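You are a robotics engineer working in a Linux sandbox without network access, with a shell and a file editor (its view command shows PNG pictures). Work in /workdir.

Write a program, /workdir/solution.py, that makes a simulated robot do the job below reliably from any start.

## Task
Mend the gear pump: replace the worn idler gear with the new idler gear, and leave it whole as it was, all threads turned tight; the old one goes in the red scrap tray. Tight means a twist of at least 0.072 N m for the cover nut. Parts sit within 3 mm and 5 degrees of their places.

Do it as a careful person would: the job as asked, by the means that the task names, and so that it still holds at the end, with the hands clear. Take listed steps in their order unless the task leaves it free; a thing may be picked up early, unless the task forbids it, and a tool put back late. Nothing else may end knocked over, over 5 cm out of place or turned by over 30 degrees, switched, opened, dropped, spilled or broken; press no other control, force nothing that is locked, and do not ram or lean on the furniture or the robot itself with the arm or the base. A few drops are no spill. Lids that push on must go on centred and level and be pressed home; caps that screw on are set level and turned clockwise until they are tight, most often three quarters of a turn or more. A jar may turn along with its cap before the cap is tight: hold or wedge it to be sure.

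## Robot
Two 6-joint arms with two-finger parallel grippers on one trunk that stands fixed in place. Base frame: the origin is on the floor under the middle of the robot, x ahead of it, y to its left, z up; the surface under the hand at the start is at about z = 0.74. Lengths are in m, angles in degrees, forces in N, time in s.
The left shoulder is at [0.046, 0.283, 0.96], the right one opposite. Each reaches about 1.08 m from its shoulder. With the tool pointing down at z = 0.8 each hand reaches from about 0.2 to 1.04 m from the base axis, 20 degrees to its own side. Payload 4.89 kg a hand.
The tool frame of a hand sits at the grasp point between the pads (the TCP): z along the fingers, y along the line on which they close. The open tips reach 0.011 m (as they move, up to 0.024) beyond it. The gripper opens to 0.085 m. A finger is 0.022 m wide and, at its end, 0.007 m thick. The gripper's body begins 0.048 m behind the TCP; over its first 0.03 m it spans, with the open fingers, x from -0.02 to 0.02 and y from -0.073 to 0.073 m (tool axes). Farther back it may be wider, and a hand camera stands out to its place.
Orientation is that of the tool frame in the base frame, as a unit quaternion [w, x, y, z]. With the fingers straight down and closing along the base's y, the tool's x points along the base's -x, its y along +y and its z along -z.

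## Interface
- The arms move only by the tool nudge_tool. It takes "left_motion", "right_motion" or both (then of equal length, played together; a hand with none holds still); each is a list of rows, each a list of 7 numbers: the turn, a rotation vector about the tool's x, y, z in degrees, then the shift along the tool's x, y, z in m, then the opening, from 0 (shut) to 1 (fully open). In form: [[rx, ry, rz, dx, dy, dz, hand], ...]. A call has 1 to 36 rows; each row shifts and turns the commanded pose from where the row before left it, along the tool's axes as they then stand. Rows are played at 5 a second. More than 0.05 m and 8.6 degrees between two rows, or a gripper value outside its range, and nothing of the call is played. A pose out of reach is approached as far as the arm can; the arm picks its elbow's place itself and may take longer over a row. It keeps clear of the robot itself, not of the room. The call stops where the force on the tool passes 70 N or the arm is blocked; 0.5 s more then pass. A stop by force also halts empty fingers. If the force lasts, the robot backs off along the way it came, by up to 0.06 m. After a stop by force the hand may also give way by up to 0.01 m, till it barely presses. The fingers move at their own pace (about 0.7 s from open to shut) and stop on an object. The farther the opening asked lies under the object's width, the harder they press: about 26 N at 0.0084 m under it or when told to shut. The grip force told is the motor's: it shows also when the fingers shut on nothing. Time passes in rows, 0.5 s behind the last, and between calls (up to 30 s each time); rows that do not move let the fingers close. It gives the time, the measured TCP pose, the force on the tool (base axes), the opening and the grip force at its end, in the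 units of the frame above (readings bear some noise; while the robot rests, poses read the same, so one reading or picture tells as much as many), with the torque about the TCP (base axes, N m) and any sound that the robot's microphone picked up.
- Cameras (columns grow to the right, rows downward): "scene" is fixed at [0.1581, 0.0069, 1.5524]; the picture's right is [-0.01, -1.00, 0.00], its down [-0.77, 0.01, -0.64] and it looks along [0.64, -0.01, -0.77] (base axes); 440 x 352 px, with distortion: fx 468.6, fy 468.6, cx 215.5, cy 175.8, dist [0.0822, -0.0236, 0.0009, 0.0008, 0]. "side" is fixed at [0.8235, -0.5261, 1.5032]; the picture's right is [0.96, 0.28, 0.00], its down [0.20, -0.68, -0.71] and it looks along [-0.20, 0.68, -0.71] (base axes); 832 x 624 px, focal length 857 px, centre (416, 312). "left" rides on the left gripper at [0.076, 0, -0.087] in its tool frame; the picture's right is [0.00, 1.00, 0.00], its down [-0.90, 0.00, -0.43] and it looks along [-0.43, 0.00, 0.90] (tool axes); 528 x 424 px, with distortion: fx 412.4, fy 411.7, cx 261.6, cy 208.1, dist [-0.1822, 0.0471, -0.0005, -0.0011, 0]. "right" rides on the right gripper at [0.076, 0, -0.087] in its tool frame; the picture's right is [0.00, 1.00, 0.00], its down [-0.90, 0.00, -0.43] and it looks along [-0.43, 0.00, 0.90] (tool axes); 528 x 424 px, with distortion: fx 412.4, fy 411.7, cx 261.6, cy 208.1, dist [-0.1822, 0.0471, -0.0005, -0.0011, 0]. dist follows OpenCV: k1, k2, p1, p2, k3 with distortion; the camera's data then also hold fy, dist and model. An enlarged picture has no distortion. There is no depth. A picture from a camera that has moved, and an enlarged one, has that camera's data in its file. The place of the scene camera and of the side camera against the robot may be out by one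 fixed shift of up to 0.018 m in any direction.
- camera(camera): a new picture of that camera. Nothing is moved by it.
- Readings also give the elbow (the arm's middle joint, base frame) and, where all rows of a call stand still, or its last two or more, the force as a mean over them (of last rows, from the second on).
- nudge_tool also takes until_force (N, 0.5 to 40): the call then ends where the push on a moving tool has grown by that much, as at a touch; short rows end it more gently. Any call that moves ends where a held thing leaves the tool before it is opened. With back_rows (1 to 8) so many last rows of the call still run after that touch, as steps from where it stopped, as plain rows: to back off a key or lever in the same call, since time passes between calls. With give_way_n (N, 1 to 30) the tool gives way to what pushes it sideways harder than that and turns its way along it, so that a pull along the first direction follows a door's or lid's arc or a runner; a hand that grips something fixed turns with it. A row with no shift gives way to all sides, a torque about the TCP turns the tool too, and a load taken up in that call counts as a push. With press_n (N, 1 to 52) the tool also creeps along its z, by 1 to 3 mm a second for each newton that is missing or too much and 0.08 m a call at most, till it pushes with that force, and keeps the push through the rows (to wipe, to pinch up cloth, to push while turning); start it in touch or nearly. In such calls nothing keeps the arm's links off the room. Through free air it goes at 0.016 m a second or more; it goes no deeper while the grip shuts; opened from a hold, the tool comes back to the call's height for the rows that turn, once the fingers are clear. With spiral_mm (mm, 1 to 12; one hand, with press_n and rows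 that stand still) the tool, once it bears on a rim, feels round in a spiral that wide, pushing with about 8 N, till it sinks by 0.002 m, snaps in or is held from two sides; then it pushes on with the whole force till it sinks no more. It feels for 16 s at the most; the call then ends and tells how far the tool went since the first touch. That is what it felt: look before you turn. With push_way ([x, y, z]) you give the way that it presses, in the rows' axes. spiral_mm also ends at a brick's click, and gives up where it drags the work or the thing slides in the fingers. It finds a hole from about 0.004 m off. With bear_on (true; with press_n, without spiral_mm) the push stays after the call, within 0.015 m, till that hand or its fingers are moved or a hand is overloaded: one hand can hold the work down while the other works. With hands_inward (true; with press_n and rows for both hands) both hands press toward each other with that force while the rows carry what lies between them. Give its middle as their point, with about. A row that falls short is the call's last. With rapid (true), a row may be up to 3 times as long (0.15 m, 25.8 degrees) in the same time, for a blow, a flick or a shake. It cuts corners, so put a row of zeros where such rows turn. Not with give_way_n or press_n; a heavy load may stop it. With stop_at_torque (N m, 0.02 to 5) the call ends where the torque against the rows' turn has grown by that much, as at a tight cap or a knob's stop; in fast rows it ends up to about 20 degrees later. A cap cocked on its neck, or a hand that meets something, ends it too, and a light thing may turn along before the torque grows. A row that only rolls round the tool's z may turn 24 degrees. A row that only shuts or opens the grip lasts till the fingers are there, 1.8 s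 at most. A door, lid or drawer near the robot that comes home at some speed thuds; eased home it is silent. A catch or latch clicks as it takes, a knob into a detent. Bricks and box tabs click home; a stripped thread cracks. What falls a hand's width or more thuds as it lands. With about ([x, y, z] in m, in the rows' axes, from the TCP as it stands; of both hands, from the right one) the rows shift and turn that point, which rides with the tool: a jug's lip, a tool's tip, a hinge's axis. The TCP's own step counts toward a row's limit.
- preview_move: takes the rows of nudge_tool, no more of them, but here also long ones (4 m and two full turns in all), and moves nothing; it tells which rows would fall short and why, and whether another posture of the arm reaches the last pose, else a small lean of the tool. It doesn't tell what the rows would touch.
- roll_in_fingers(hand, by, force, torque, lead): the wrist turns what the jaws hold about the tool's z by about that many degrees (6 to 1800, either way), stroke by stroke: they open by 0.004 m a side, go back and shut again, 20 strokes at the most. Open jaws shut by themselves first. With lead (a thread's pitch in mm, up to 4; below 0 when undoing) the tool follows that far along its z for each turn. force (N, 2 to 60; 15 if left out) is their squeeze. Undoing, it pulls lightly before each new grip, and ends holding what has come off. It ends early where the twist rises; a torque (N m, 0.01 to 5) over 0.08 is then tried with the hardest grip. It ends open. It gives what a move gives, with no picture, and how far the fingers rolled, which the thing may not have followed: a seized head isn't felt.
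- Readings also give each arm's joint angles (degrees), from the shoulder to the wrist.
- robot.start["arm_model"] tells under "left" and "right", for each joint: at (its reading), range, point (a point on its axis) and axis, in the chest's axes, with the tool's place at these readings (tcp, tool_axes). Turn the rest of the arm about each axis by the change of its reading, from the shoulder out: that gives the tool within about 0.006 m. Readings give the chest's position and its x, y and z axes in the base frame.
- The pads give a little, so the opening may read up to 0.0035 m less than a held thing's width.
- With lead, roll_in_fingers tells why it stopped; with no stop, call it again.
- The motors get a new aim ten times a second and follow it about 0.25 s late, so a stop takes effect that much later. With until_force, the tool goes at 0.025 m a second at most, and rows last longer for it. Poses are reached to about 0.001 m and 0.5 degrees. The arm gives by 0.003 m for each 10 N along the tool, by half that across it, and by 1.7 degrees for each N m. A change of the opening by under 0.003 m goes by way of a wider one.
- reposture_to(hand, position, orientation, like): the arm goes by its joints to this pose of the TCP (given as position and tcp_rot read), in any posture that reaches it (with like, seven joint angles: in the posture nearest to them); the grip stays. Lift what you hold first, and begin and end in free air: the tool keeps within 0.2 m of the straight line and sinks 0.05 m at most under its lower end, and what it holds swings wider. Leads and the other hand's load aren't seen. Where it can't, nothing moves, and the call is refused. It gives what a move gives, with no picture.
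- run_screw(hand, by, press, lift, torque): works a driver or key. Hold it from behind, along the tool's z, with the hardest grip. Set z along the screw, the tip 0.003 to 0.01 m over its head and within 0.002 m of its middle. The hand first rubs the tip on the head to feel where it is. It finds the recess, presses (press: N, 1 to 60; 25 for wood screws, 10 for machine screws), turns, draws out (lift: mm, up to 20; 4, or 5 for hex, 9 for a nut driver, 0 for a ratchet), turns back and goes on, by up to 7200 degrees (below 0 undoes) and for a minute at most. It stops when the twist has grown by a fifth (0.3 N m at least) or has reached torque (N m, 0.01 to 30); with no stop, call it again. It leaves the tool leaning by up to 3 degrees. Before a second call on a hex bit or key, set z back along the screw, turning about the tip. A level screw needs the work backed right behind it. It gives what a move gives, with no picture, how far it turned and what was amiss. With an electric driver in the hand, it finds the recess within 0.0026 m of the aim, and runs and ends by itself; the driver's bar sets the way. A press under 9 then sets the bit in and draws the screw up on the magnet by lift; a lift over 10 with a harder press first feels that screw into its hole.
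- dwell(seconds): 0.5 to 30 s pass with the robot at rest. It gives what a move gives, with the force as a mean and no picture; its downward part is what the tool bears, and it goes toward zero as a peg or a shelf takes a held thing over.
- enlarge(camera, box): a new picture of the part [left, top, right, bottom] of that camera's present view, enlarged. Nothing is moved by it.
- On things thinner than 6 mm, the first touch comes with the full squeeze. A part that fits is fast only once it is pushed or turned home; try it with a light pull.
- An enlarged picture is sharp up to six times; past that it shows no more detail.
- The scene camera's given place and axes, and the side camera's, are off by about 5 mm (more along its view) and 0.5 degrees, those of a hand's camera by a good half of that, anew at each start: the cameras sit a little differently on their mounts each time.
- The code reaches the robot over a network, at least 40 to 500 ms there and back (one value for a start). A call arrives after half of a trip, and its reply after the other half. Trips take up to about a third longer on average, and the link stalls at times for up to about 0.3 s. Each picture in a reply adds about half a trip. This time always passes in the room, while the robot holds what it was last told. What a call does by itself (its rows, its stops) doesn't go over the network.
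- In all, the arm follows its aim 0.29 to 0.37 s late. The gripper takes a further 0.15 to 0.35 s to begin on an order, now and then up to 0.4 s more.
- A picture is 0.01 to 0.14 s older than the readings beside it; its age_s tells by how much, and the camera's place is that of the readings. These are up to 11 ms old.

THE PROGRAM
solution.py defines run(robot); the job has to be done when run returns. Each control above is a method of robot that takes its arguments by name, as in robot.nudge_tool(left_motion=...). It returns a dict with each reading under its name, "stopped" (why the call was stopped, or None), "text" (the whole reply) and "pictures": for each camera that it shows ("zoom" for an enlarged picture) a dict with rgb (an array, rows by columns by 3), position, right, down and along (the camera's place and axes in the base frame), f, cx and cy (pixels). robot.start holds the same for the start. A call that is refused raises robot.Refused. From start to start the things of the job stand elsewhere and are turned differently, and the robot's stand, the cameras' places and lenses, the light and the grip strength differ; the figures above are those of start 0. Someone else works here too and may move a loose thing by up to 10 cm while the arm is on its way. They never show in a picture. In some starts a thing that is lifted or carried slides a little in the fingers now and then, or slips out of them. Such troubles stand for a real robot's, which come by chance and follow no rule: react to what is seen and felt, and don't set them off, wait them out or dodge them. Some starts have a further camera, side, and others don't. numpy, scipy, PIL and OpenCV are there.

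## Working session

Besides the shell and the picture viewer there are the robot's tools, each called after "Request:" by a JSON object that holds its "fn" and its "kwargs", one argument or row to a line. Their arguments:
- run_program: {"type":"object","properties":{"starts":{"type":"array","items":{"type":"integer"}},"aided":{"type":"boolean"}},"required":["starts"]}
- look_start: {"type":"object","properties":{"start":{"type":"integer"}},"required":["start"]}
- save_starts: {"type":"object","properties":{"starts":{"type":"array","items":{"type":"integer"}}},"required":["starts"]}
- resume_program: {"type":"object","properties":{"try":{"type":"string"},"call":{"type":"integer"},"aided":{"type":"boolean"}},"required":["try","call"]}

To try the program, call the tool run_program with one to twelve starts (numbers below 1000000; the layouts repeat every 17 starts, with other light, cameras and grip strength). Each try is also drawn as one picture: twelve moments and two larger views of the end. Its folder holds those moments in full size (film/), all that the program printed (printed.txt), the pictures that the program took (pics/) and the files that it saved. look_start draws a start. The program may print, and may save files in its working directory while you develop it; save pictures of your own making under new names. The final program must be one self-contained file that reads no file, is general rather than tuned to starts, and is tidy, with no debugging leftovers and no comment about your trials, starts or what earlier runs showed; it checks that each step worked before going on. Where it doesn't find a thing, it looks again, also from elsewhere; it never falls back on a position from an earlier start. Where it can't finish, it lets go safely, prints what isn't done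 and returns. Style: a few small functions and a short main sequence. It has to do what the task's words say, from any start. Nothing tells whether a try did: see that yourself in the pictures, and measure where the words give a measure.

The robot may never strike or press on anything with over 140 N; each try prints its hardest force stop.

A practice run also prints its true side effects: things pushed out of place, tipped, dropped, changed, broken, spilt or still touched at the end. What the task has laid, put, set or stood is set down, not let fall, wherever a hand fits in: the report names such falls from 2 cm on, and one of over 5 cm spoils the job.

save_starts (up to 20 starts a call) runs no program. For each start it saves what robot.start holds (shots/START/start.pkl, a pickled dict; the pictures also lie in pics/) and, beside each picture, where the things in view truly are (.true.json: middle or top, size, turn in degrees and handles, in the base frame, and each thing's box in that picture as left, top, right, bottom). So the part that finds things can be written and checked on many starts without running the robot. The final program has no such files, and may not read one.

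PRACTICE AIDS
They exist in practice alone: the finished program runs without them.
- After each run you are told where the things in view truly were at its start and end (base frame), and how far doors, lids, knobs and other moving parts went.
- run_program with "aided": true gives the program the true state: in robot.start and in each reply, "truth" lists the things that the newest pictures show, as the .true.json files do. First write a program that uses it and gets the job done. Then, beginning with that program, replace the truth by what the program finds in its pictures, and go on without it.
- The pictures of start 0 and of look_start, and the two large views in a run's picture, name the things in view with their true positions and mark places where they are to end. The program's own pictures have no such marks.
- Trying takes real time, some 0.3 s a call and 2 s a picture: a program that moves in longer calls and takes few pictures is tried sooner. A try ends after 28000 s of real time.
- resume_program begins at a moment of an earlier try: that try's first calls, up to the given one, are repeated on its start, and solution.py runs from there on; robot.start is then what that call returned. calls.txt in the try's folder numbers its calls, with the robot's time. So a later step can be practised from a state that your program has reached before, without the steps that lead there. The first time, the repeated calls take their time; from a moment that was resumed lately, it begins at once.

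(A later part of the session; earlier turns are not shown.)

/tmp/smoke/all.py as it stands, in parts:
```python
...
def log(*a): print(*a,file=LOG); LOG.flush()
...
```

Request:
{"fn": "run_program", "kwargs": {
  "starts": [62,63,64,65,66,67,68,69,70,71,72,73],
  "aided": true
}}

```text
start 62: the program ran to its end; ended at 1186 s after 470 calls; force stops 0; side effects: none; picture: runs/021_start62/film.png
truly, at the start (base frame, m): new idler gear middle [0.766, 0.464, 0.79], turned 23.0 degrees; pump cover middle [0.62, 0.512, 0.827], turned 0.0 degrees; cover nut middle [0.58, 0.482, 0.836], turned 0.0 degrees; cover nut middle [0.58, 0.542, 0.836], turned 0.0 degrees; cover nut middle [0.66, 0.482, 0.836], turned 0.0 degrees; cover nut middle [0.66, 0.542, 0.836], turned 0.0 degrees; scrap top [0.422, 0.465, 0.744], turned 6.0 degrees; red scrap tray middle [0.422, 0.465, 0.755], turned 6.0 degrees
truly, at the end (base frame, m): new idler gear middle [0.636, 0.512, 0.804], turned -126.0 degrees; pump cover middle [0.62, 0.512, 0.827], turned 0.0 degrees; cover nut middle [0.58, 0.482, 0.841], turned 82.0 degrees; cover nut middle [0.58, 0.542, 0.841], turned -32.0 degrees; cover nut middle [0.66, 0.482, 0.841], turned -41.0 degrees; cover nut middle [0.66, 0.542, 0.841], turned -36.0 degrees; worn idler gear middle [0.426, 0.427, 0.761], turned -155.0 degrees; scrap top [0.417, 0.464, 0.744], turned 5.0 degrees; red scrap tray middle [0.417, 0.464, 0.755], turned 5.0 degrees
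take_off, nut 2: it slipped out of the fingers
scrap, the worn gear: it slipped out of the fingers
put_in, the new gear: it slipped out of the fingers
The pump is mended.
ended at 1186.2 s, calls 470

start 63: the program ran to its end; ended at 1282 s after 581 calls; force stops 0; side effects: none; picture: runs/021_start63/film.png
truly, at the start (base frame, m): new idler gear middle [0.812, 0.427, 0.79], turned 23.0 degrees; pump cover middle [0.62, 0.362, 0.827], turned 0.0 degrees; cover nut middle [0.58, 0.332, 0.836], turned 0.0 degrees; cover nut middle [0.58, 0.392, 0.836], turned 0.0 degrees; cover nut middle [0.66, 0.332, 0.836], turned 0.0 degrees; cover nut middle [0.66, 0.392, 0.836], turned 0.0 degrees; scrap top [0.45, 0.382, 0.744], turned 6.0 degrees; red scrap tray middle [0.45, 0.382, 0.755], turned 6.0 degrees
truly, at the end (base frame, m): new idler gear middle [0.636, 0.362, 0.804], turned -17.0 degrees; pump cover middle [0.62, 0.361, 0.827], turned 0.0 degrees; cover nut middle [0.58, 0.332, 0.841], turned 5.0 degrees; cover nut middle [0.58, 0.392, 0.841], turned -48.0 degrees; cover nut middle [0.66, 0.332, 0.841], turned 5.0 degrees; cover nut middle [0.777, 0.425, 0.75], turned 167.0 degrees; worn idler gear middle [0.448, 0.398, 0.766], turned -6.0 degrees; scrap top [0.45, 0.382, 0.744], turned 6.0 degrees; gear block middle [0.87, 0.452, 0.758], turned 23.0 degrees; leaflet middle [0.724, 0.674, 0.873], turned -3.0 degrees; red scrap tray middle [0.45, 0.382, 0.755], turned 6.0 degrees
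take_off, nut 1: it slipped out of the fingers
take_off, the cover: it slipped out of the fingers
scrap, the worn gear: it slipped out of the fingers
scrap, the worn gear: it slipped out of the fingers
put_in, the new gear: it slipped out of the fingers
put_in, the new gear: it does not go in
screw_on, nut 1: the fingers did not come down round it
screw_on, nut 1: the fingers did not come down round it
screw_on, nut 1: the fingers did not come down round it
screw_on, nut 1: the fingers did not come down round it
screw_on, nut 1: the fingers did not come down round it
screw_on, nut 1: the fingers did not come down round it
screw_on, nut 1: the fingers did not come down round it
screw_on, nut 1: the fingers did not come down round it
Stopped: nut 1 failed again and again. Not done: screw_on, nut 1; scrap, the worn gear
ended at 1282.2 s, calls 581

start 64: the program ran to its end; ended at 997 s after 429 calls; force stops 0; side effects: none; picture: runs/021_start64/film.png
truly, at the start (base frame, m): new idler gear middle [0.785, 0.491, 0.79], turned -5.0 degrees; pump cover middle [0.62, 0.462, 0.827], turned 0.0 degrees; cover nut middle [0.58, 0.432, 0.836], turned 0.0 degrees; cover nut middle [0.58, 0.492, 0.836], turned 0.0 degrees; cover nut middle [0.66, 0.432, 0.836], turned 0.0 degrees; cover nut middle [0.66, 0.492, 0.836], turned 0.0 degrees; scrap top [0.411, 0.469, 0.744], turned -8.0 degrees; red scrap tray middle [0.411, 0.469, 0.755], turned -8.0 degrees; leaflet middle [0.604, 0.768, 0.873], turned -5.0 degrees
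truly, at the end (base frame, m): new idler gear middle [0.636, 0.462, 0.804], turned 125.0 degrees; pump cover middle [0.62, 0.462, 0.827], turned 0.0 degrees; cover nut middle [0.58, 0.432, 0.841], turned -44.0 degrees; cover nut middle [0.58, 0.492, 0.841], turned -37.0 degrees; cover nut middle [0.66, 0.432, 0.841], turned -46.0 degrees; cover nut middle [0.66, 0.492, 0.841], turned -40.0 degrees; worn idler gear middle [0.407, 0.477, 0.77], turned 16.0 degrees; scrap top [0.411, 0.469, 0.744], turned -8.0 degrees; red scrap tray middle [0.411, 0.469, 0.755], turned -8.0 degrees; leaflet middle [0.604, 0.769, 0.873], turned -4.0 degrees
take_off, nut 1: it slipped out of the fingers
take_off, nut 3: it slipped out of the fingers
put_in, the new gear: it slipped out of the fingers
put_in, the cover: it slipped out of the fingers
The pump is mended.
ended at 996.5 s, calls 429

start 65: the program ran to its end; ended at 1153 s after 467 calls; force stops 0; side effects: none; picture: runs/021_start65/film.png
truly, at the start (base frame, m): new idler gear middle [0.768, 0.472, 0.79], turned -6.0 degrees; pump cover middle [0.62, 0.412, 0.827], turned 0.0 degrees; cover nut middle [0.58, 0.382, 0.836], turned 0.0 degrees; cover nut middle [0.58, 0.442, 0.836], turned 0.0 degrees; cover nut middle [0.66, 0.382, 0.836], turned 0.0 degrees; cover nut middle [0.66, 0.442, 0.836], turned 0.0 degrees; scrap top [0.454, 0.399, 0.744], turned 0.0 degrees; leaflet middle [0.586, 0.664, 0.873], turned -9.0 degrees; red scrap tray middle [0.454, 0.399, 0.755], turned 0.0 degrees
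truly, at the end (base frame, m): new idler gear middle [0.768, 0.472, 0.79], turned -6.0 degrees; pump cover middle [0.621, 0.412, 0.827], turned 0.0 degrees; cover nut middle [0.551, 0.313, 0.75], turned 150.0 degrees; cover nut middle [0.806, 0.367, 0.747], turned -132.0 degrees; cover nut middle [0.744, 0.345, 0.75], turned -90.0 degrees; cover nut middle [0.745, 0.408, 0.75], turned -150.0 degrees; scrap top [0.454, 0.399, 0.744], turned 0.0 degrees; gear block middle [0.828, 0.466, 0.758], turned -6.0 degrees; leaflet middle [0.586, 0.664, 0.873], turned -9.0 degrees; red scrap tray middle [0.454, 0.399, 0.755], turned 0.0 degrees
take_off, nut 4: it slipped out of the fingers
take_off, nut 4: it was not found
take_off, nut 4: the fingers did not come down round it
take_off, nut 4: it was not found
take_off, nut 4: the fingers did not come down round it
take_off, nut 4: the fingers did not come down round it
take_off, nut 4: the fingers did not come down round it
take_off, nut 4: the fingers did not come down round it
Stopped: nut 4 failed again and again. Not done: take_off, nut 4; take_off, the cover; identify, the worn gear; scrap, the worn gear; put_in, the new gear; put_in, the cover; screw_on, nut 4; screw_on, nut 3; screw_on, nut 2; screw_on, nut 1; scrap, the worn gear
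ended at 1153.1 s, calls 467

start 66: the program ran to its end; ended at 738 s after 350 calls; force stops 0; side effects: none; picture: runs/021_start66/film.png
truly, at the start (base frame, m): new idler gear middle [0.763, 0.402, 0.79], turned -17.0 degrees; pump cover middle [0.57, 0.412, 0.827], turned 0.0 degrees; cover nut middle [0.53, 0.382, 0.836], turned 0.0 degrees; cover nut middle [0.53, 0.442, 0.836], turned 0.0 degrees; cover nut middle [0.61, 0.382, 0.836], turned 0.0 degrees; cover nut middle [0.61, 0.442, 0.836], turned 0.0 degrees; scrap top [0.398, 0.412, 0.744], turned -9.0 degrees; leaflet middle [0.591, 0.646, 0.873], turned -3.0 degrees; red scrap tray middle [0.398, 0.412, 0.755], turned -9.0 degrees
truly, at the end (base frame, m): new idler gear middle [0.586, 0.412, 0.804], turned -54.0 degrees; pump cover middle [0.57, 0.413, 0.827], turned 0.0 degrees; cover nut middle [0.53, 0.382, 0.841], turned -48.0 degrees; cover nut middle [0.53, 0.442, 0.841], turned -41.0 degrees; cover nut middle [0.61, 0.382, 0.841], turned -50.0 degrees; cover nut middle [0.61, 0.442, 0.841], turned -44.0 degrees; worn idler gear middle [0.398, 0.414, 0.77], turned 18.0 degrees; scrap top [0.398, 0.412, 0.744], turned -9.0 degrees; red scrap tray middle [0.398, 0.412, 0.755], turned -9.0 degrees; leaflet middle [0.591, 0.646, 0.873], turned -3.0 degrees
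take_off, nut 3: it slipped out of the fingers
put_in, the new gear: it slipped out of the fingers
The pump is mended.
ended at 738.3 s, calls 350

start 67: the program ran to its end; ended at 579 s after 251 calls; force stops 0; side effects: gp nut on the floor; picture: runs/021_start67/film.png
truly, at the start (base frame, m): new idler gear middle [0.827, -0.121, 0.79], turned -78.0 degrees; pump cover middle [0.694, -0.041, 0.827], turned -45.0 degrees; cover nut middle [0.645, -0.034, 0.836], turned -45.0 degrees; cover nut middle [0.687, 0.008, 0.836], turned -45.0 degrees; cover nut middle [0.701, -0.091, 0.836], turned -45.0 degrees; cover nut middle [0.744, -0.048, 0.836], turned -45.0 degrees; scrap top [0.554, 0.081, 0.744], turned -28.0 degrees; gear block middle [0.84, -0.18, 0.758], turned -78.0 degrees; red scrap tray middle [0.554, 0.081, 0.755], turned -28.0 degrees; leaflet middle [0.961, 0.076, 0.873], turned -59.0 degrees
truly, at the end (base frame, m): new idler gear middle [0.827, -0.121, 0.79], turned -78.0 degrees; pump cover middle [0.694, -0.041, 0.827], turned -45.0 degrees; cover nut middle [0.728, 0.072, 0.75], turned -16.0 degrees; cover nut middle [0.009, -0.481, 0.012], turned -101.0 degrees; cover nut middle [0.827, -0.056, 0.75], turned 45.0 degrees; cover nut middle [0.758, -0.141, 0.75], turned -136.0 degrees; scrap top [0.551, 0.083, 0.744], turned -25.0 degrees; red scrap tray middle [0.551, 0.083, 0.755], turned -25.0 degrees; gear block middle [0.84, -0.18, 0.758], turned -78.0 degrees
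take_off, nut 2: it slipped out of the fingers
take_off, nut 4: it slipped out of the fingers
take_off, nut 4: a move was refused: row 2 steps farther than a row can; nothing moved
take_off, nut 4: a move was refused: row 2 steps farther than a row can; nothing moved
take_off, nut 4: a move was refused: row 2 steps farther than a row can; nothing moved
take_off, nut 4: a move was refused: row 2 steps farther than a row can; nothing moved
take_off, nut 4: a move was refused: row 2 steps farther than a row can; nothing moved
take_off, nut 4: a move was refused: row 2 steps farther than a row can; nothing moved
take_off, nut 4: a move was refused: row 2 steps farther than a row can; nothing moved
Stopped: nut 4 failed again and again. Not done: take_off, nut 4; take_off, the cover; identify, the worn gear; scrap, the worn gear; put_in, the new gear; put_in, the cover; screw_on, nut 4; screw_on, nut 3; screw_on, nut 2; screw_on, nut 1; scrap, the worn gear
withdrawing: a move was refused: row 2 steps farther than a row can; nothing moved
ended at 579.1 s, calls 243

start 68: the program ran to its end; ended at 297 s after 117 calls; force stops 7, the hardest at 99 N; side effects: none; picture: runs/021_start68/film.png
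truly, at the start (base frame, m): new idler gear middle [0.834, -0.089, 0.79], turned -29.0 degrees; pump cover middle [0.694, -0.041, 0.827], turned -45.0 degrees; cover nut middle [0.645, -0.034, 0.836], turned -45.0 degrees; cover nut middle [0.687, 0.009, 0.836], turned -45.0 degrees; cover nut middle [0.701, -0.09, 0.836], turned -45.0 degrees; cover nut middle [0.744, -0.048, 0.836], turned -45.0 degrees; scrap top [0.593, 0.113, 0.744], turned -72.0 degrees; red scrap tray middle [0.593, 0.113, 0.755], turned -72.0 degrees; leaflet middle [0.925, 0.156, 0.873], turned -47.0 degrees
truly, at the end (base frame, m): new idler gear middle [0.834, -0.089, 0.79], turned -29.0 degrees; pump cover middle [0.694, -0.041, 0.827], turned -45.0 degrees; cover nut middle [0.645, -0.034, 0.836], turned -45.0 degrees; cover nut middle [0.687, 0.009, 0.836], turned -45.0 degrees; cover nut middle [0.701, -0.09, 0.836], turned -45.0 degrees; cover nut middle [0.762, -0.071, 0.755], turned 123.0 degrees; scrap top [0.593, 0.113, 0.744], turned -72.0 degrees; gear block middle [0.886, -0.118, 0.758], turned -29.0 degrees; leaflet middle [0.925, 0.156, 0.873], turned -47.0 degrees; red scrap tray middle [0.593, 0.113, 0.755], turned -72.0 degrees
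take_off, nut 1: it slipped out of the fingers
take_off, nut 1: the arm was stopped in row 5 (right hand): the force on the tool passed its limit at 70 N (the readings are from after the stop); the commanded pose is now the measured one
take_off, nut 1: the arm was stopped in row 2 (right hand): the force on the tool passed its limit at 99 N (the readings are from after the stop); the commanded pose is now the measured one
take_off, nut 1: the arm was stopped in row 2 (right hand): the force on the tool passed its limit at 94 N (the readings are from after the stop); the commanded pose is now the measured one
take_off, nut 1: the arm was stopped in row 3 (right hand): the force on the tool passed its limit at 70 N (the readings are from after the stop); the commanded pose is now the measured one
take_off, nut 1: the arm was stopped in row 3 (right hand): the force on the tool passed its limit at 70 N (the readings are from after the stop); the commanded pose is now the measured one
take_off, nut 1: the arm was stopped in row 4 (right hand): the force on the tool passed its limit at 73 N (the readings are from after the stop); the commanded pose is now the measured one
take_off, nut 1: the arm was stopped in row 2 (right hand): the force on the tool passed its limit at 99 N (the readings are from after the stop); the commanded pose is now the measured one
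Stopped: nut 1 failed again and again. Not done: take_off, nut 1; take_off, nut 2; take_off, nut 3; take_off, nut 4; take_off, the cover; identify, the worn gear; scrap, the worn gear; put_in, the new gear; put_in, the cover; screw_on, nut 4; screw_on, nut 3; screw_on, nut 2; screw_on, nut 1; scrap, the worn gear
ended at 297.1 s, calls 117

start 69: the program ran to its end; ended at 1145 s after 533 calls; force stops 0; side effects: none; picture: runs/021_start69/film.png
truly, at the start (base frame, m): new idler gear middle [0.837, -0.071, 0.79], turned -43.0 degrees; pump cover middle [0.73, -0.006, 0.827], turned -45.0 degrees; cover nut middle [0.68, 0.001, 0.836], turned -45.0 degrees; cover nut middle [0.723, 0.044, 0.836], turned -45.0 degrees; cover nut middle [0.737, -0.055, 0.836], turned -45.0 degrees; cover nut middle [0.779, -0.013, 0.836], turned -45.0 degrees; scrap top [0.59, 0.103, 0.744], turned -24.0 degrees; red scrap tray middle [0.59, 0.103, 0.755], turned -24.0 degrees
truly, at the end (base frame, m): new idler gear middle [0.741, -0.016, 0.804], turned 83.0 degrees; pump cover middle [0.73, -0.005, 0.827], turned -45.0 degrees; cover nut middle [0.68, 0.001, 0.841], turned 144.0 degrees; cover nut middle [0.723, 0.044, 0.841], turned -95.0 degrees; cover nut middle [0.737, -0.055, 0.841], turned 138.0 degrees; cover nut middle [0.779, -0.013, 0.841], turned 140.0 degrees; worn idler gear middle [0.615, 0.108, 0.761], turned -96.0 degrees; scrap top [0.59, 0.103, 0.744], turned -24.0 degrees; red scrap tray middle [0.59, 0.103, 0.755], turned -24.0 degrees; leaflet middle [0.972, 0.121, 0.873], turned -48.0 degrees
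take_off, nut 1: it slipped out of the fingers
take_off, nut 2: it slipped out of the fingers
take_off, the cover: it slipped out of the fingers
scrap, the worn gear: it slipped out of the fingers
put_in, the new gear: it slipped out of the fingers
put_in, the cover: the fingers did not come down round it
put_in, the cover: it slipped out of the fingers
The pump is mended.
ended at 1144.8 s, calls 533

start 70: the program ran to its end; ended at 1098 s after 460 calls; force stops 0; side effects: none; picture: runs/021_start70/film.png
truly, at the start (base frame, m): new idler gear middle [0.643, 0.511, 0.79], turned -10.0 degrees; pump cover middle [0.62, 0.362, 0.827], turned 0.0 degrees; cover nut middle [0.58, 0.332, 0.836], turned 0.0 degrees; cover nut middle [0.58, 0.392, 0.836], turned 0.0 degrees; cover nut middle [0.66, 0.332, 0.836], turned 0.0 degrees; cover nut middle [0.66, 0.392, 0.836], turned 0.0 degrees; scrap top [0.463, 0.351, 0.744], turned -4.0 degrees; red scrap tray middle [0.463, 0.351, 0.755], turned -4.0 degrees; leaflet middle [0.655, 0.666, 0.873], turned 4.0 degrees
truly, at the end (base frame, m): new idler gear middle [0.636, 0.362, 0.804], turned -162.0 degrees; pump cover middle [0.62, 0.361, 0.827], turned 0.0 degrees; cover nut middle [0.58, 0.332, 0.841], turned -56.0 degrees; cover nut middle [0.58, 0.392, 0.841], turned 12.0 degrees; cover nut middle [0.66, 0.332, 0.841], turned 4.0 degrees; cover nut middle [0.66, 0.392, 0.841], turned -110.0 degrees; worn idler gear middle [0.462, 0.352, 0.77], turned 18.0 degrees; scrap top [0.463, 0.351, 0.744], turned -4.0 degrees; red scrap tray middle [0.463, 0.351, 0.755], turned -4.0 degrees; gear block middle [0.702, 0.5, 0.758], turned -10.0 degrees; leaflet middle [0.655, 0.666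, 0.873], turned 4.0 degrees
scrap, the worn gear: it slipped out of the fingers
put_in, the new gear: it slipped out of the fingers
screw_on, nut 4: it slipped out of the fingers
screw_on, nut 4: a move was refused: row 9 steps farther than a row can; nothing moved
screw_on, nut 4: a move was refused: row 9 steps farther than a row can; nothing moved
screw_on, nut 4: a move was refused: row 9 steps farther than a row can; nothing moved
screw_on, nut 3: it slipped out of the fingers
screw_on, nut 1: it slipped out of the fingers
The pump is mended.
ended at 1097.6 s, calls 457

start 71: the program ran to its end; ended at 895 s after 382 calls; force stops 0; side effects: none; picture: runs/021_start71/film.png
truly, at the start (base frame, m): new idler gear middle [0.715, 0.524, 0.79], turned -25.0 degrees; pump cover middle [0.57, 0.412, 0.827], turned 0.0 degrees; cover nut middle [0.53, 0.382, 0.836], turned 0.0 degrees; cover nut middle [0.53, 0.442, 0.836], turned 0.0 degrees; cover nut middle [0.61, 0.382, 0.836], turned 0.0 degrees; cover nut middle [0.61, 0.442, 0.836], turned 0.0 degrees; scrap top [0.409, 0.381, 0.744], turned 27.0 degrees; leaflet middle [0.532, 0.681, 0.873], turned 3.0 degrees; red scrap tray middle [0.409, 0.381, 0.755], turned 27.0 degrees
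truly, at the end (base frame, m): new idler gear middle [0.586, 0.412, 0.804], turned -90.0 degrees; pump cover middle [0.57, 0.412, 0.827], turned 0.0 degrees; cover nut middle [0.53, 0.382, 0.841], turned 132.0 degrees; cover nut middle [0.53, 0.442, 0.841], turned -40.0 degrees; cover nut middle [0.61, 0.382, 0.841], turned -109.0 degrees; cover nut middle [0.61, 0.442, 0.841], turned 76.0 degrees; worn idler gear middle [0.406, 0.393, 0.762], turned 26.0 degrees; scrap top [0.407, 0.384, 0.744], turned 27.0 degrees; red scrap tray middle [0.407, 0.384, 0.755], turned 27.0 degrees; leaflet middle [0.532, 0.681, 0.873], turned 3.0 degrees
take_off, nut 2: it slipped out of the fingers
scrap, the worn gear: it slipped out of the fingers
screw_on, nut 3: it slipped out of the fingers
The pump is mended.
ended at 895.1 s, calls 382

start 72: the program ran to its end; ended at 961 s after 421 calls; force stops 0; side effects: none; picture: runs/021_start72/film.png
truly, at the start (base frame, m): new idler gear middle [0.867, -0.125, 0.79], turned -51.0 degrees; pump cover middle [0.694, -0.041, 0.827], turned -45.0 degrees; cover nut middle [0.645, -0.034, 0.836], turned -45.0 degrees; cover nut middle [0.687, 0.008, 0.836], turned -45.0 degrees; cover nut middle [0.701, -0.091, 0.836], turned -45.0 degrees; cover nut middle [0.744, -0.048, 0.836], turned -45.0 degrees; scrap top [0.621, 0.11, 0.744], turned -57.0 degrees; red scrap tray middle [0.621, 0.11, 0.755], turned -57.0 degrees; gear block middle [0.905, -0.171, 0.758], turned -51.0 degrees
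truly, at the end (base frame, m): new idler gear middle [0.705, -0.052, 0.804], turned -27.0 degrees; pump cover middle [0.695, -0.041, 0.827], turned -45.0 degrees; cover nut middle [0.645, -0.034, 0.841], turned -38.0 degrees; cover nut middle [0.687, 0.008, 0.841], turned -36.0 degrees; cover nut middle [0.701, -0.091, 0.841], turned -44.0 degrees; cover nut middle [0.744, -0.048, 0.841], turned -161.0 degrees; worn idler gear middle [0.672, 0.103, 0.761], turned -90.0 degrees; scrap top [0.623, 0.106, 0.744], turned -58.0 degrees; red scrap tray middle [0.623, 0.106, 0.755], turned -58.0 degrees; leaflet middle [0.936, 0.131, 0.873], turned -50.0 degrees
take_off, nut 1: it slipped out of the fingers
scrap, the worn gear: it slipped out of the fingers
scrap, the worn gear: the fingers did not come down round it
scrap, the worn gear: the fingers did not come down round it
scrap, the worn gear: the fingers did not come down round it
scrap, the worn gear: the fingers did not come down round it
put_in, the new gear: it slipped out of the fingers
put_in, the cover: it slipped out of the fingers
screw_on, nut 3: it slipped out of the fingers
The pump is mended.
ended at 960.6 s, calls 421

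start 73: the program ran to its end; ended at 1214 s after 527 calls; force stops 0; side effects: none; picture: runs/021_start73/film.png
truly, at the start (base frame, m): new idler gear middle [0.743, 0.468, 0.79], turned 4.0 degrees; pump cover middle [0.57, 0.512, 0.827], turned 0.0 degrees; cover nut middle [0.53, 0.482, 0.836], turned 0.0 degrees; cover nut middle [0.53, 0.542, 0.836], turned 0.0 degrees; cover nut middle [0.61, 0.482, 0.836], turned 0.0 degrees; cover nut middle [0.61, 0.542, 0.836], turned 0.0 degrees; scrap top [0.368, 0.516, 0.744], turned -13.0 degrees; red scrap tray middle [0.368, 0.516, 0.755], turned -13.0 degrees; leaflet middle [0.657, 0.747, 0.873], turned 5.0 degrees
truly, at the end (base frame, m): new idler gear middle [0.586, 0.512, 0.804], turned -19.0 degrees; pump cover middle [0.571, 0.512, 0.827], turned 0.0 degrees; cover nut middle [0.53, 0.482, 0.841], turned -36.0 degrees; cover nut middle [0.53, 0.542, 0.841], turned -29.0 degrees; cover nut middle [0.61, 0.482, 0.841], turned 140.0 degrees; cover nut middle [0.61, 0.542, 0.841], turned -34.0 degrees; worn idler gear middle [0.367, 0.519, 0.765], turned 33.0 degrees; scrap top [0.368, 0.516, 0.744], turned -13.0 degrees; red scrap tray middle [0.368, 0.516, 0.755], turned -13.0 degrees; leaflet middle [0.657, 0.747, 0.873], turned 5.0 degrees
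take_off, nut 1: it slipped out of the fingers
take_off, nut 2: it slipped out of the fingers
take_off, nut 3: it slipped out of the fingers
scrap, the worn gear: it slipped out of the fingers
put_in, the new gear: it slipped out of the fingers
screw_on, nut 4: the fingers did not come down round it
screw_on, nut 4: the fingers did not come down round it
screw_on, nut 4: the fingers did not come down round it
screw_on, nut 4: the fingers did not come down round it
The pump is mended.
ended at 1213.9 s, calls 527
```

```bash
cd /workdir; cat > w/ctx.sh <<'EOF'
#!/bin/bash
# ctx.sh run pattern nth before after
f=runs/$1/log.txt; n=$(grep -n "$2" $f | sed -n "${3}p" | cut -d: -f1)
sed -n "$((n-$4)),$((n+$5))p" $f | sed 's/np.float64(\([-0-9.]*\))/\1/g' | cut -c1-${6:-210}
EOF
chmod +x w/ctx.sh; echo 68; w/ctx.sh 021_start68 "provoked" 1 0 42; grep "= pump" runs/021_start68/log.txt
```

```text
68
!!! provoked drop take_off nut 1 across [ 67.   12.7 142.3]
PRINT take_off, nut 1: it slipped out of the fingers
  > free nut 1
  > let_go nut 1
      #45 t=114.5 n=1 p=[750.7 -79.2 882.8] yaw=147.0 lean=[0.  0.1] w=10.7 g=0.1 F=[-0.08, -0.09, 0.15] T=0.0  
>> take_off nut 1
  > examine nut 1 [750.6 -79.2 750.5]
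      #46 t=119.4 n=16 p=[762.  -50.8 885.2] yaw=-113.7 lean=[ 0.2 -0. ] w=85.2 g=0.1 F=[0.14, -0.01, 0.01] T=0.03  
      #47 picture 8
      #48 t=122.9 n=10 p=[722.6 -89.  885.4] yaw=16.0 lean=[0.1 0.1] w=85.2 g=0.1 F=[-0.63, -0.29, -0.13] T=0.06  
      #49 picture 9
      #50 t=128.0 n=9 p=[ 769.4 -102.9  884.8] yaw=126.3 lean=[0.1 0.1] w=85.2 g=0.1 F=[0.43, 0.28, -0.07] T=-0.04  
      #51 picture 10
  = examined True mine [761.6 -70.6 753.7] tilt 97 yaw -54 | cover nut est-true [-0.4  0.4 -1.3] yaw 123.0 tilt 97
  > take nut 1 [761.6 -70.6 746.7] <24 0> 0.014
      #52 t=133.8 n=9 p=[761.5 -70.  884.8] yaw=24.0 lean=[ 0.1 -0.1] w=23.3 g=0.0 F=[-0.01, 0.24, 0.17] T=-0.02  
      #53 t=135.4 n=5 p=[762.4 -70.5 843.6] yaw=24.2 lean=[ 0.9 -0. ] w=23.3 g=0.1 F=[-9.26, -6.37, 39.26] T=0.04  ['stops so far: 1, the hardest at 70 N', 'stopped in row 5 (right hand): the force on the tool 
PRINT take_off, nut 1: the arm was stopped in row 5 (right hand): the force on the tool passed its limit at 70 N (the readings are from after the stop); the commanded pose is now the measured one
  > free nut 1
  > let_go nut 1
      #54 t=137.7 n=1 p=[764.4 -72.3 843.2] yaw=24.2 lean=[ 0.4 -0. ] w=34.4 g=0.2 F=[2.47, -2.4, -0.5] T=0.0  ['stops so far: 1, the hardest at 70 N']
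>> take_off nut 1
  > examine nut 1 [761.6 -70.6 753.7]
      #55 t=139.5 n=4 p=[762.4 -69.3 883.3] yaw=24.4 lean=[0.6 0. ] w=34.4 g=0.1 F=[0.01, 0.02, 0.26] T=0.0  ['stops so far: 1, the hardest at 70 N']
      #56 t=142.6 n=7 p=[740.3 -51.6 885.1] yaw=-43.3 lean=[-0.4 -0.1] w=85.3 g=0.1 F=[-0.31, -0.04, 0.03] T=0.0  ['stops so far: 1, the hardest at 70 N']
      #57 picture 11
      #58 t=145.8 n=9 p=[756.3 -98.9 884.9] yaw=76.4 lean=[0.1 0.1] w=85.3 g=0.1 F=[0.02, -0.3, -0.38] T=-0.02  ['stops so far: 1, the hardest at 70 N']
      #59 picture 12
      #60 t=150.6 n=8 p=[789.7 -76.1 884.7] yaw=166.4 lean=[-0.1  0. ] w=85.3 g=0.0 F=[0.09, 0.19, -0.04] T=0.02  ['stops so far: 1, the hardest at 70 N']
      #61 picture 13
  = examined True mine [762.6 -72.  757.1] tilt 97 yaw -54 | cover nut est-true [ 0.6 -1.   2.1] yaw 123.0 tilt 97
  > take nut 1 [764.8 -71.  750.1] <24 49> 0.014
      #62 t=160.1 n=17 p=[748.2 -78.  885.6] yaw=24.0 lean=[ 19.9 -44.7] w=23.2 g=0.1 F=[-0.28, 0.22, 0.65] T=0.01  ['stops so far: 1, the hardest at 70 N']
      #63 t=161.9 n=4 p=[749.6 -78.9 841.4] yaw=23.0 lean=[ 22.6 -47.5] w=24.1 g=2.7 F=[0.43, -1.0, 59.7] T=-0.13  ['stops so far: 1, the hardest at 70 N']
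      #64 t=163.0 n=3 p=[749.6 -79.3 841. ] yaw=22.2 lean=[ 23.4 -47.8] w=23.3 g=0.1 F=[-2.0, -2.2, 7.9] T=0.04  ['stops so far: 2, the hardest at 99 N', 'stopped in row 2 (right hand): the force on the tool pa
PRINT take_off, nut 1: the arm was stopped in row 2 (right hand): the force on the tool passed its limit at 99 N (the readings are from after the stop); the commanded pose is now the measured one
  > free nut 1
  > let_go nut 1
      #65 t=165.6 n=1 p=[750.7 -80.2 841.3] yaw=22.8 lean=[ 23.  -47.7] w=33.8 g=0.1 F=[1.76, -1.83, 0.53] T=-0.05  ['stops so far: 2, the hardest at 99 N']
>> take_off nut 1
  > examine nut 1 [762.6 -72.  757.1]
      #66 t=167.4 n=4 p=[750.4 -78.3 883.4] yaw=23.0 lean=[ 22.4 -47.7] w=33.8 g=0.1 F=[0.05, -0.09, 0.1] T=-0.02  ['stops so far: 2, the hardest at 99 N']
      #67 t=172.6 n=18 p=[772.9 -46.6 884.5] yaw=-113.3 lean=[-0.5  0.2] w=85.0 g=0.1 F=[-0.12, 0.09, -0.14] T=-0.01  ['stops so far: 2, the hardest at 99 N']
  = pump [694.3 -40.9 740.5] -44.93113253354223
```

```bash
cd /workdir && echo 67; w/ctx.sh 021_start67 "refused" 1 32 8; echo; echo 70;  w/ctx.sh 021_start70 "refused" 1 12 14
```

```text
67
  > carry nut 4 [566.4 -52.9 740. ] <-12 2>
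      #215 t=517.9 n=5 p=[662.  110.6 884.3] yaw=-71.8 lean=[ 0.3 -0.4] w=16.5 g=44.7 F=[-0.12, -0.29, 0.3] T=0.0  
      #216 t=520.4 n=9 p=[567.5 -51.2 883.6] yaw=-12.4 lean=[0.3 1.7] w=16.5 g=44.8 F=[-0.42, -0.29, -0.28] T=-0.01  
  > set_down nut 4 [566.4 -52.9 740. ] <-12 2>
  > lower [566.4 -52.9 747.3] <-12 2> 0.045
      #217 t=521.9 n=4 p=[565.2 -53.9 811.2] yaw=-11.8 lean=[0.3 1.7] w=16.5 g=45.4 F=[0.3, 0.16, -0.5] T=-0.02  
      #218 t=523.2 n=3 p=[567.8 -52.9 810.9] yaw=-11.8 lean=[0.3 1.7] w=16.5 g=45.1 F=[0.15, 0.09, 0.04] T=0.03  
      #219 t=527.9 n=23 p=[568.1 -54.2 766.3] yaw=-11.8 lean=[0.3 1.7] w=16.5 g=45.0 F=[-0.4, 0.3, 0.7] T=0.03 {'until_force': 6} 
  = bore at 0.2
  > let_go nut 4
      #220 t=529.9 n=1 p=[568.1 -54.2 766.4] yaw=-11.8 lean=[0.3 1.7] w=27.4 g=0.0 F=[-0.01, -0.03, 0.02] T=0.05  
  > examine nut 4 [566.9 -54.  747.5]
      #221 t=531.6 n=5 p=[567.8 -55.  884.9] yaw=-11.8 lean=[0.3 1.7] w=27.4 g=0.0 F=[-0.47, -0.42, 0.33] T=0.02  
      #222 t=534.8 n=8 p=[577.3 -23.9 884.7] yaw=-106.6 lean=[-0.1  0.1] w=84.6 g=0.2 F=[-0.03, -0.32, 0.32] T=0.0  
      #223 picture 34
      #224 t=537.7 n=10 p=[536.7 -65.5 885.5] yaw=23.4 lean=[0.2 0.2] w=84.6 g=0.1 F=[-0.54, -0.51, 0.06] T=0.02  
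      #225 picture 35
  = examined True mine [567.7 -53.8 744.9] tilt 97 yaw -12 | cover nut est-true [ 1.7  0.2 -2.1] yaw -96.0 tilt 97
  > take nut 4 [570.1 -54.3 737.9] <168 49> 0.014
      #226 t=544.5 n=17 p=[553.1 -50.5 885.1] yaw=167.8 lean=[-10.4 -47.8] w=22.9 g=0.1 F=[-0.21, 0.06, -0.17] T=-0.03  
      #227 t=546.3 n=5 p=[553.1 -49.2 796.9] yaw=167.8 lean=[-10.2 -47.9] w=22.9 g=0.1 F=[-0.15, 0.0, -0.01] T=0.01  
      #228 t=547.6 n=3 p=[553.6 -49.2 796.3] yaw=168.3 lean=[-10.  -47.5] w=22.9 g=0.1 F=[0.1, 0.22, -0.07] T=-0.01  
      #229 t=548.9 n=3 p=[552.7 -50.6 795.3] yaw=168.3 lean=[-10.  -47.5] w=22.9 g=0.1 F=[0.02, 0.26, 0.25] T=0.01  
      #230 t=552.2 n=16 p=[552.6 -51.2 764.1] yaw=168.2 lean=[-10.1 -47.5] w=22.9 g=0.1 F=[0.7, 0.8, 1.3] T=-0.02 {'until_force': 3} 
      #231 t=553.5 n=3 p=[551.3 -50.6 766.2] yaw=168.3 lean=[-10.  -47.5] w=22.9 g=0.0 F=[-0.15, -0.19, -0.04] T=0.01  
  > hold nut 4 <168 49> 0.014
      #232 t=554.9 n=1 p=[551.3 -50.5 766.2] yaw=167.8 lean=[-10.4 -47.5] w=15.3 g=45.4 F=[0.06, -0.05, 0.09] T=-0.02  
  = held [-3.2 -0.  25.2]
      #233 t=556.2 n=3 p=[551.5 -50.5 776. ] yaw=167.8 lean=[-10.5 -47.3] w=15.3 g=45.3 F=[-0.5, 0.3, 0.0] T=0.01 {'until_force': 16} 
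  > park nut 4
  > carry nut 4 [554.4 -52.9 740. ] <75 48>
      #234 t=557.9 n=5 p=[551.8 -51.  879.7] yaw=167.9 lean=[-10.3 -47.6] w=15.3 g=44.4 F=[-0.54, -0.25, 0.04] T=0.01  
PRINT take_off, nut 4: a move was refused: row 2 steps farther than a row can; nothing moved
  > free nut 4
      #235 t=560.5 n=9 p=[551.7 -50.8 892.8] yaw=167.9 lean=[-10.3 -47.6] w=15.3 g=44.6 F=[0.6, 0.8, -0.6] T=-0.01 {'until_force': 10} 
  > park nut 4
  > carry nut 4 [554.4 -52.9 740. ] <75 48>
PRINT take_off, nut 4: a move was refused: row 2 steps farther than a row can; nothing moved
  > free nut 4
      #236 t=563.2 n=9 p=[551.3 -49.7 904.6] yaw=167.9 lean=[-10.3 -47.6] w=15.3 g=45.0 F=[-0.7, -0.1, 0.2] T=0.04 {'until_force': 10} 
  > park nut 4

70
      #295 t=733.5 n=15 p=[810.5 402.9 885.3] yaw=-84.0 lean=[48.4  5. ] w=22.7 g=0.1 F=[0.03, -0.08, -0.1] T=0.03  
      #296 t=735.4 n=5 p=[808.6 403.7 798.3] yaw=-83.9 lean=[48.5  5.2] w=22.7 g=0.0 F=[0.1, 0.11, -0.28] T=-0.02  
      #297 t=737.0 n=3 p=[809.6 403.4 798.6] yaw=-83.9 lean=[48.5  5.2] w=22.7 g=0.1 F=[-0.12, 0.13, 0.05] T=0.0  
      #298 t=741.0 n=16 p=[809.8 403.2 764.2] yaw=-83.9 lean=[48.5  5.2] w=22.7 g=0.0 F=[-0.6, 0.4, 0.6] T=0.0 {'until_force': 3} 
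      #299 t=742.5 n=3 p=[810.1 404.2 766.1] yaw=-83.9 lean=[48.5  5.2] w=22.7 g=0.0 F=[0.27, 0.22, -0.1] T=0.01  
  > hold nut 4 <-84 49> 0.014
      #300 t=744.3 n=1 p=[810.1 404.2 766. ] yaw=-83.9 lean=[48.3  5.2] w=14.7 g=35.5 F=[-0.08, -0.04, 0.05] T=-0.01  
  = held [-4.3 -0.  23.5]
      #301 t=745.9 n=3 p=[809.9 403.3 775.1] yaw=-83.9 lean=[48.4  5.1] w=14.7 g=36.0 F=[-0.3, 0.2, -0.7] T=0.0 {'until_force': 16} 
  > park nut 4
  > carry nut 4 [808.1 401.9 740.1] <90 48>
      #302 t=747.8 n=5 p=[809.9 403.9 878.6] yaw=-83.9 lean=[48.5  5.2] w=14.7 g=35.5 F=[-0.43, -0.05, 0.45] T=-0.04  
PRINT screw_on, nut 4: a move was refused: row 9 steps farther than a row can; nothing moved
  > free nut 4
      #303 t=750.9 n=9 p=[809.8 403.9 890.7] yaw=-83.9 lean=[48.3  5.2] w=14.7 g=36.3 F=[0.1, -0.4, -0.4] T=0.03 {'until_force': 10} 
  > park nut 4
  > carry nut 4 [808.1 405.9 740.1] <90 48>
PRINT screw_on, nut 4: a move was refused: row 9 steps farther than a row can; nothing moved
  > free nut 4
      #304 t=753.9 n=9 p=[809.8 403.9 902.1] yaw=-83.9 lean=[48.3  5.2] w=14.7 g=35.4 F=[-0.4, 0.1, -0.1] T=-0.01 {'until_force': 10} 
  > park nut 4
  > carry nut 4 [808.1 405.9 740.1] <90 48>
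PRINT screw_on, nut 4: a move was refused: row 9 steps farther than a row can; nothing moved
  > free nut 4
      #305 t=757.0 n=9 p=[810.2 402.9 915. ] yaw=-83.9 lean=[48.3  5.2] w=14.7 g=35.9 F=[-0.5, 0.0, 0.1] T=0.0 {'until_force': 10} 
  > park nut 4
  > carry nut 4 [812.1 401.9 740.1] <90 48>
```

```bash
cd /workdir && echo 63; w/ctx.sh 021_start63 "screw_on, nut 1: the fingers" 1 8 34 175 | grep -v picture; grep "= pump" runs/021_start63/log.txt; grep -n "set_down nut\|provoked" runs/021_start63/log.txt
```

```text
63
  = examined True mine [777.1 424.4 750.7] tilt 0 yaw 16 | cover nut est-true [ 0.1 -0.6  0.7] yaw 167.0 tilt 0
  > take nut 1 [777.1 424.4 740.7] <16 0> 0.013
      #496 t=1124.4 n=7 p=[777.5 425.9 883.9] yaw=16.1 lean=[-0.3 -0. ] w=22.2 g=0.1 F=[0.09, 0.5, 0.02] T=0.0  
      #497 t=1126.2 n=5 p=[776.4 423.1 799.6] yaw=16.2 lean=[ 0.3 -0.2] w=22.8 g=0.7 F=[0.19, -0.39, 3.33] T=0.03  
      #498 t=1127.5 n=3 p=[777.5 423.5 799.7] yaw=15.7 lean=[ 0.  -0.1] w=22.8 g=0.6 F=[-2.08, 0.0, 4.94] T=0.04  
      #499 t=1128.8 n=3 p=[777.5 423.5 799.7] yaw=15.7 lean=[ 0.  -0.1] w=22.8 g=0.7 F=[-2.08, -0.58, 5.06] T=0.01  
      #500 t=1130.2 n=3 p=[777.7 425.  799.8] yaw=16.1 lean=[-0.1 -0.4] w=22.7 g=0.0 F=[-0.39, -1.38, 4.34] T=-0.03  
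      #501 t=1131.2 n=16 p=[777.8 424.9 800. ] yaw=16.2 lean=[ 0.  -0.1] w=22.7 g=0.0 F=[0.1, -1.2, 1.4] T=-0.01 {'until_force': 3} 
PRINT screw_on, nut 1: the fingers did not come down round it
  > free nut 1
  > let_go nut 1
      #502 t=1132.6 n=1 p=[777.8 424.9 800. ] yaw=16.2 lean=[ 0.  -0.1] w=33.6 g=0.1 F=[0.06, 0.02, 0.26] T=0.0  
>> screw_on nut 1
  > examine nut 1 [777.1 424.4 750.7]
      #503 t=1134.3 n=5 p=[781.2 423.3 882.9] yaw=16.2 lean=[ 0.  -0.1] w=33.6 g=0.2 F=[-0.25, 0.06, 0.48] T=-0.01  
      #504 t=1137.9 n=10 p=[790.1 451.3 885.6] yaw=-119.0 lean=[0.3 0.3] w=85.4 g=0.1 F=[-0.06, 0.11, -0.28] T=0.02  
      #506 t=1140.8 n=10 p=[747.8 422.2 883.9] yaw=11.1 lean=[-0.4  0.1] w=85.4 g=0.1 F=[-0.37, -0.11, 0.13] T=0.0  
  = examined True mine [776.5 424.4 750.5] tilt 0 yaw 20 | cover nut est-true [-0.5 -0.6  0.5] yaw 167.0 tilt 0
  > take nut 1 [776.5 424.4 740.5] <140 0> 0.013
      #508 t=1146.2 n=10 p=[775.6 423.5 885.8] yaw=139.8 lean=[-0.2  0.1] w=22.6 g=0.0 F=[-0.29, -0.04, -0.08] T=-0.04  
      #509 t=1148.0 n=5 p=[776.5 425.2 800. ] yaw=139.8 lean=[-0.  -0.1] w=22.6 g=0.0 F=[-0.53, 0.32, 4.62] T=-0.01  
      #510 t=1149.3 n=3 p=[776.4 424.7 799.9] yaw=140.3 lean=[ 0.2 -0.3] w=22.6 g=0.1 F=[-0.41, 1.46, 5.1] T=0.0  
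      #511 t=1150.6 n=3 p=[776.6 424.7 800. ] yaw=140.3 lean=[0.1 0.1] w=22.6 g=0.7 F=[-0.84, 1.96, 4.81] T=0.02  
      #512 t=1152.0 n=3 p=[776.6 424.8 800. ] yaw=139.9 lean=[-0.1  0. ] w=22.6 g=0.9 F=[-1.85, 1.69, 6.86] T=0.09  
      #513 t=1153.1 n=16 p=[776.2 424.1 799.8] yaw=140.0 lean=[ 0.2 -0.2] w=22.4 g=0.7 F=[0.0, 0.5, 0.7] T=-0.01 {'until_force': 3} 
PRINT screw_on, nut 1: the fingers did not come down round it
  > free nut 1
  > let_go nut 1
      #514 t=1154.4 n=1 p=[775.2 424.4 799.8] yaw=140.0 lean=[ 0.1 -0. ] w=33.6 g=0.1 F=[0.04, -0.07, 0.28] T=0.01  
>> screw_on nut 1
  > examine nut 1 [776.5 424.4 750.5]
      #515 t=1156.2 n=5 p=[776.7 422.5 885.2] yaw=140.0 lean=[-0.1  0.3] w=33.6 g=0.0 F=[-0.13, 0.09, 0.43] T=0.03  
      #516 t=1160.1 n=12 p=[756.5 447.6 884.2] yaw=-49.0 lean=[0.  0.1] w=84.9 g=0.1 F=[-0.44, 0.24, 0.06] T=0.01  
      #518 t=1162.9 n=9 p=[767.4 396.8 883.4] yaw=71.2 lean=[-0.1  0.1] w=84.9 g=0.2 F=[0.14, -0.43, -0.16] T=0.03  
  = examined True mine [776.9 425.  749.9] tilt 0 yaw 16 | cover nut est-true [-0.1  0.  -0.1] yaw 167.0 tilt 0
  > take nut 1 [776.9 425.  739.9] <-44 14> 0.013
      #520 t=1168.8 n=11 p=[770.6 429.5 887. ] yaw=-43.9 lean=[ -9.8 -10.4] w=22.2 g=0.1 F=[-0.07, 0.28, -0.08] T=-0.03  
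      #521 t=1170.6 n=5 p=[772.7 429.8 801. ] yaw=-43.9 lean=[ -9.8 -10.3] w=22.2 g=0.0 F=[0.54, 0.06, -0.24] T=0.02  
      #522 t=1171.9 n=3 p=[773.1 428.7 801. ] yaw=-43.9 lean=[ -9.7 -10.3] w=22.2 g=0.4 F=[0.21, 0.69, 1.77] T=-0.02  
  = pump [619.9 361.8 740.5] 0.1838866444173393
65:!!! provoked drop take_off nut 1 across [ 39.7  29.7 142.3]
89:  > set_down nut 1 [739.9 401.8 740.5] <-120 0>
144:  > set_down nut 2 [559.9 465.8 740.5] <-60 0>
197:  > set_down nut 3 [743.9 325.8 740.5] <120 0>
252:  > set_down nut 4 [611.9 497.8 740.5] <-180 0>
277:!!! provoked drop take_off the cover rise [  0.8   1.2 149.7]
336:!!! provoked drop scrap the worn gear rise [ 13.6   0.1 182.9]
424:!!! provoked drop put_in the new gear across [ 83.7  27.8 180.3]
```

```bash
cd /workdir && echo 65; sed 's/np.float64(\([-0-9.]*\))/\1/g' runs/021_start65/log.txt | awk '/provoked/{f=1} f' | grep -v "^      #" | grep -v "> examine\|let_go\|> free\|^>>" | cut -c1-190 | uniq -c | head -60; grep "= pump" runs/021_start65/log.txt
```

```text
65
      1 !!! provoked drop take_off nut 4 across [ 73.5   0.7 140.6]
      1 PRINT take_off, nut 4: it slipped out of the fingers
      1   = examined False mine [694.2 411.9 750.2] tilt 0 yaw 120 | cover nut est-true [-57.8   7.9   0.2] yaw -150.0 tilt 0
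      1   > changes nut 4
      1   = changes [[38.0, -28.0], [-40.0, -28.0], [124.0, -68.0], [-40.0, 30.0], [134.0, -8.0], [128.0, -26.0], [40.0, 30.0], [-70.0, -100.0]]
     11   = examined False mine [694.2 411.9 750.2] tilt 0 yaw 120 | cover nut est-true [-57.8   7.9   0.2] yaw -150.0 tilt 0
      1 PRINT take_off, nut 4: it was not found
      1   = examined False mine [694.2 411.9 750.2] tilt 0 yaw 120 | cover nut est-true [-57.8   7.9   0.2] yaw -150.0 tilt 0
      1   > changes nut 4
      1   = changes [[38.0, -28.0], [-40.0, -28.0], [124.0, -68.0], [-40.0, 30.0], [134.0, -8.0], [128.0, -26.0], [40.0, 30.0], [-70.0, -100.0]]
      4   = examined False mine [694.2 411.9 750.2] tilt 0 yaw 120 | cover nut est-true [-57.8   7.9   0.2] yaw -150.0 tilt 0
      1   = examined True mine [747.8 387.2 746.8] tilt 97 yaw -150 | cover nut est-true [-0.2 -0.8 -0.2] yaw 114.0 tilt 97
      1   > take nut 4 [747.8 387.2 739.8] <108 0> 0.014
      1 PRINT take_off, nut 4: the fingers did not come down round it
      1   = examined False mine [747.8 387.2 746.8] tilt 97 yaw -150 | cover nut est-true [-0.2 -0.8 -0.2] yaw 114.0 tilt 97
      1   > changes nut 4
      1   = changes [[124.0, -68.0], [38.0, -28.0], [128.0, -26.0], [134.0, -8.0], [-40.0, -28.0], [-40.0, 30.0], [38.0, 30.0], [-70.0, -100.0]]
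     11   = examined False mine [747.8 387.2 746.8] tilt 97 yaw -150 | cover nut est-true [-0.2 -0.8 -0.2] yaw 114.0 tilt 97
      1 PRINT take_off, nut 4: it was not found
      1   = examined True mine [748.4 387.4 747.6] tilt 97 yaw -150 | cover nut est-true [ 0.4 -0.6  0.6] yaw 114.0 tilt 97
      1   > take nut 4 [748.4 387.4 740.6] <-72 0> 0.014
      1 PRINT take_off, nut 4: the fingers did not come down round it
      1   = examined True mine [747.6 386.8 748.6] tilt 97 yaw -150 | cover nut est-true [-0.4 -1.2  1.6] yaw 114.0 tilt 97
      1   > take nut 4 [748.  385.7 741.6] <108 23> 0.014
      1   > hold nut 4 <108 23> 0.014
      1   = held [-0.9 -0.  23. ]
      1   > park nut 4
      1   > carry nut 4 [808.  375.8 740.2] <-132 21>
      1   > set_down nut 4 [808.  375.8 740.2] <-132 21>
      1   > lower [808.  375.8 747.5] <-132 21> 0.045
      1   = bore at 1.5
      1   = examined True mine [808.7 374.8 747.5] tilt 97 yaw -30 | cover nut est-true [-0.3  0.8  0.5] yaw -132.0 tilt 97
      1   > take nut 4 [810.3 376.6 740.5] <-132 49> 0.014
      1 PRINT take_off, nut 4: the fingers did not come down round it
      1   = examined True mine [809.1 374.4 747.5] tilt 97 yaw -30 | cover nut est-true [0.1 0.4 0.5] yaw -132.0 tilt 97
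      1   > take nut 4 [810.7 376.2 740.5] <48 49> 0.014
      1 PRINT take_off, nut 4: the fingers did not come down round it
      1   = examined True mine [808.7 374.8 748.3] tilt 97 yaw -30 | cover nut est-true [-0.3  0.8  1.3] yaw -132.0 tilt 97
      1   > take nut 4 [809.5 375.6 741.3] <-132 23> 0.014
      1   > hold nut 4 <-132 23> 0.014
      1   = held [-1.2  0.  22.7]
      1   > park nut 4
      1   > carry nut 4 [808.  371.8 740.2] <-132 21>
      1   > set_down nut 4 [808.  371.8 740.2] <-132 21>
      1   > lower [808.  371.8 747.5] <-132 21> 0.045
      1   = bore at 1.1
      1   = examined True mine [808.4 369.7 748.4] tilt 97 yaw -30 | cover nut est-true [ 0.4 -0.3  1.4] yaw -132.0 tilt 97
      1   > take nut 4 [809.2 370.6 741.4] <-132 23> 0.014
      1   > hold nut 4 <-132 23> 0.014
      1   = held [-0.4  0.  23.1]
      1   > park nut 4
      1   > carry nut 4 [808.  367.8 740.2] <-132 21>
      1   > set_down nut 4 [808.  367.8 740.2] <-132 21>
      1   > lower [808.  367.8 747.5] <-132 21> 0.045
      1   = bore at 1.0
      1   = examined True mine [805.9 367.1 748.3] tilt 97 yaw -30 | cover nut est-true [-0.1  0.1  1.3] yaw -132.0 tilt 97
      1   > take nut 4 [807.5 368.9 741.3] <-132 49> 0.014
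      1 PRINT take_off, nut 4: the fingers did not come down round it
      1 PRINT Stopped: nut 4 failed again and again. Not done: take_off, nut 4; take_off, the cover; identify, the worn gear; scrap, the worn gear; put_in, the new gear; put_in, the cover; screw_on,
  = pump [620.  411.8 740.2] -0.11491653858842349
```

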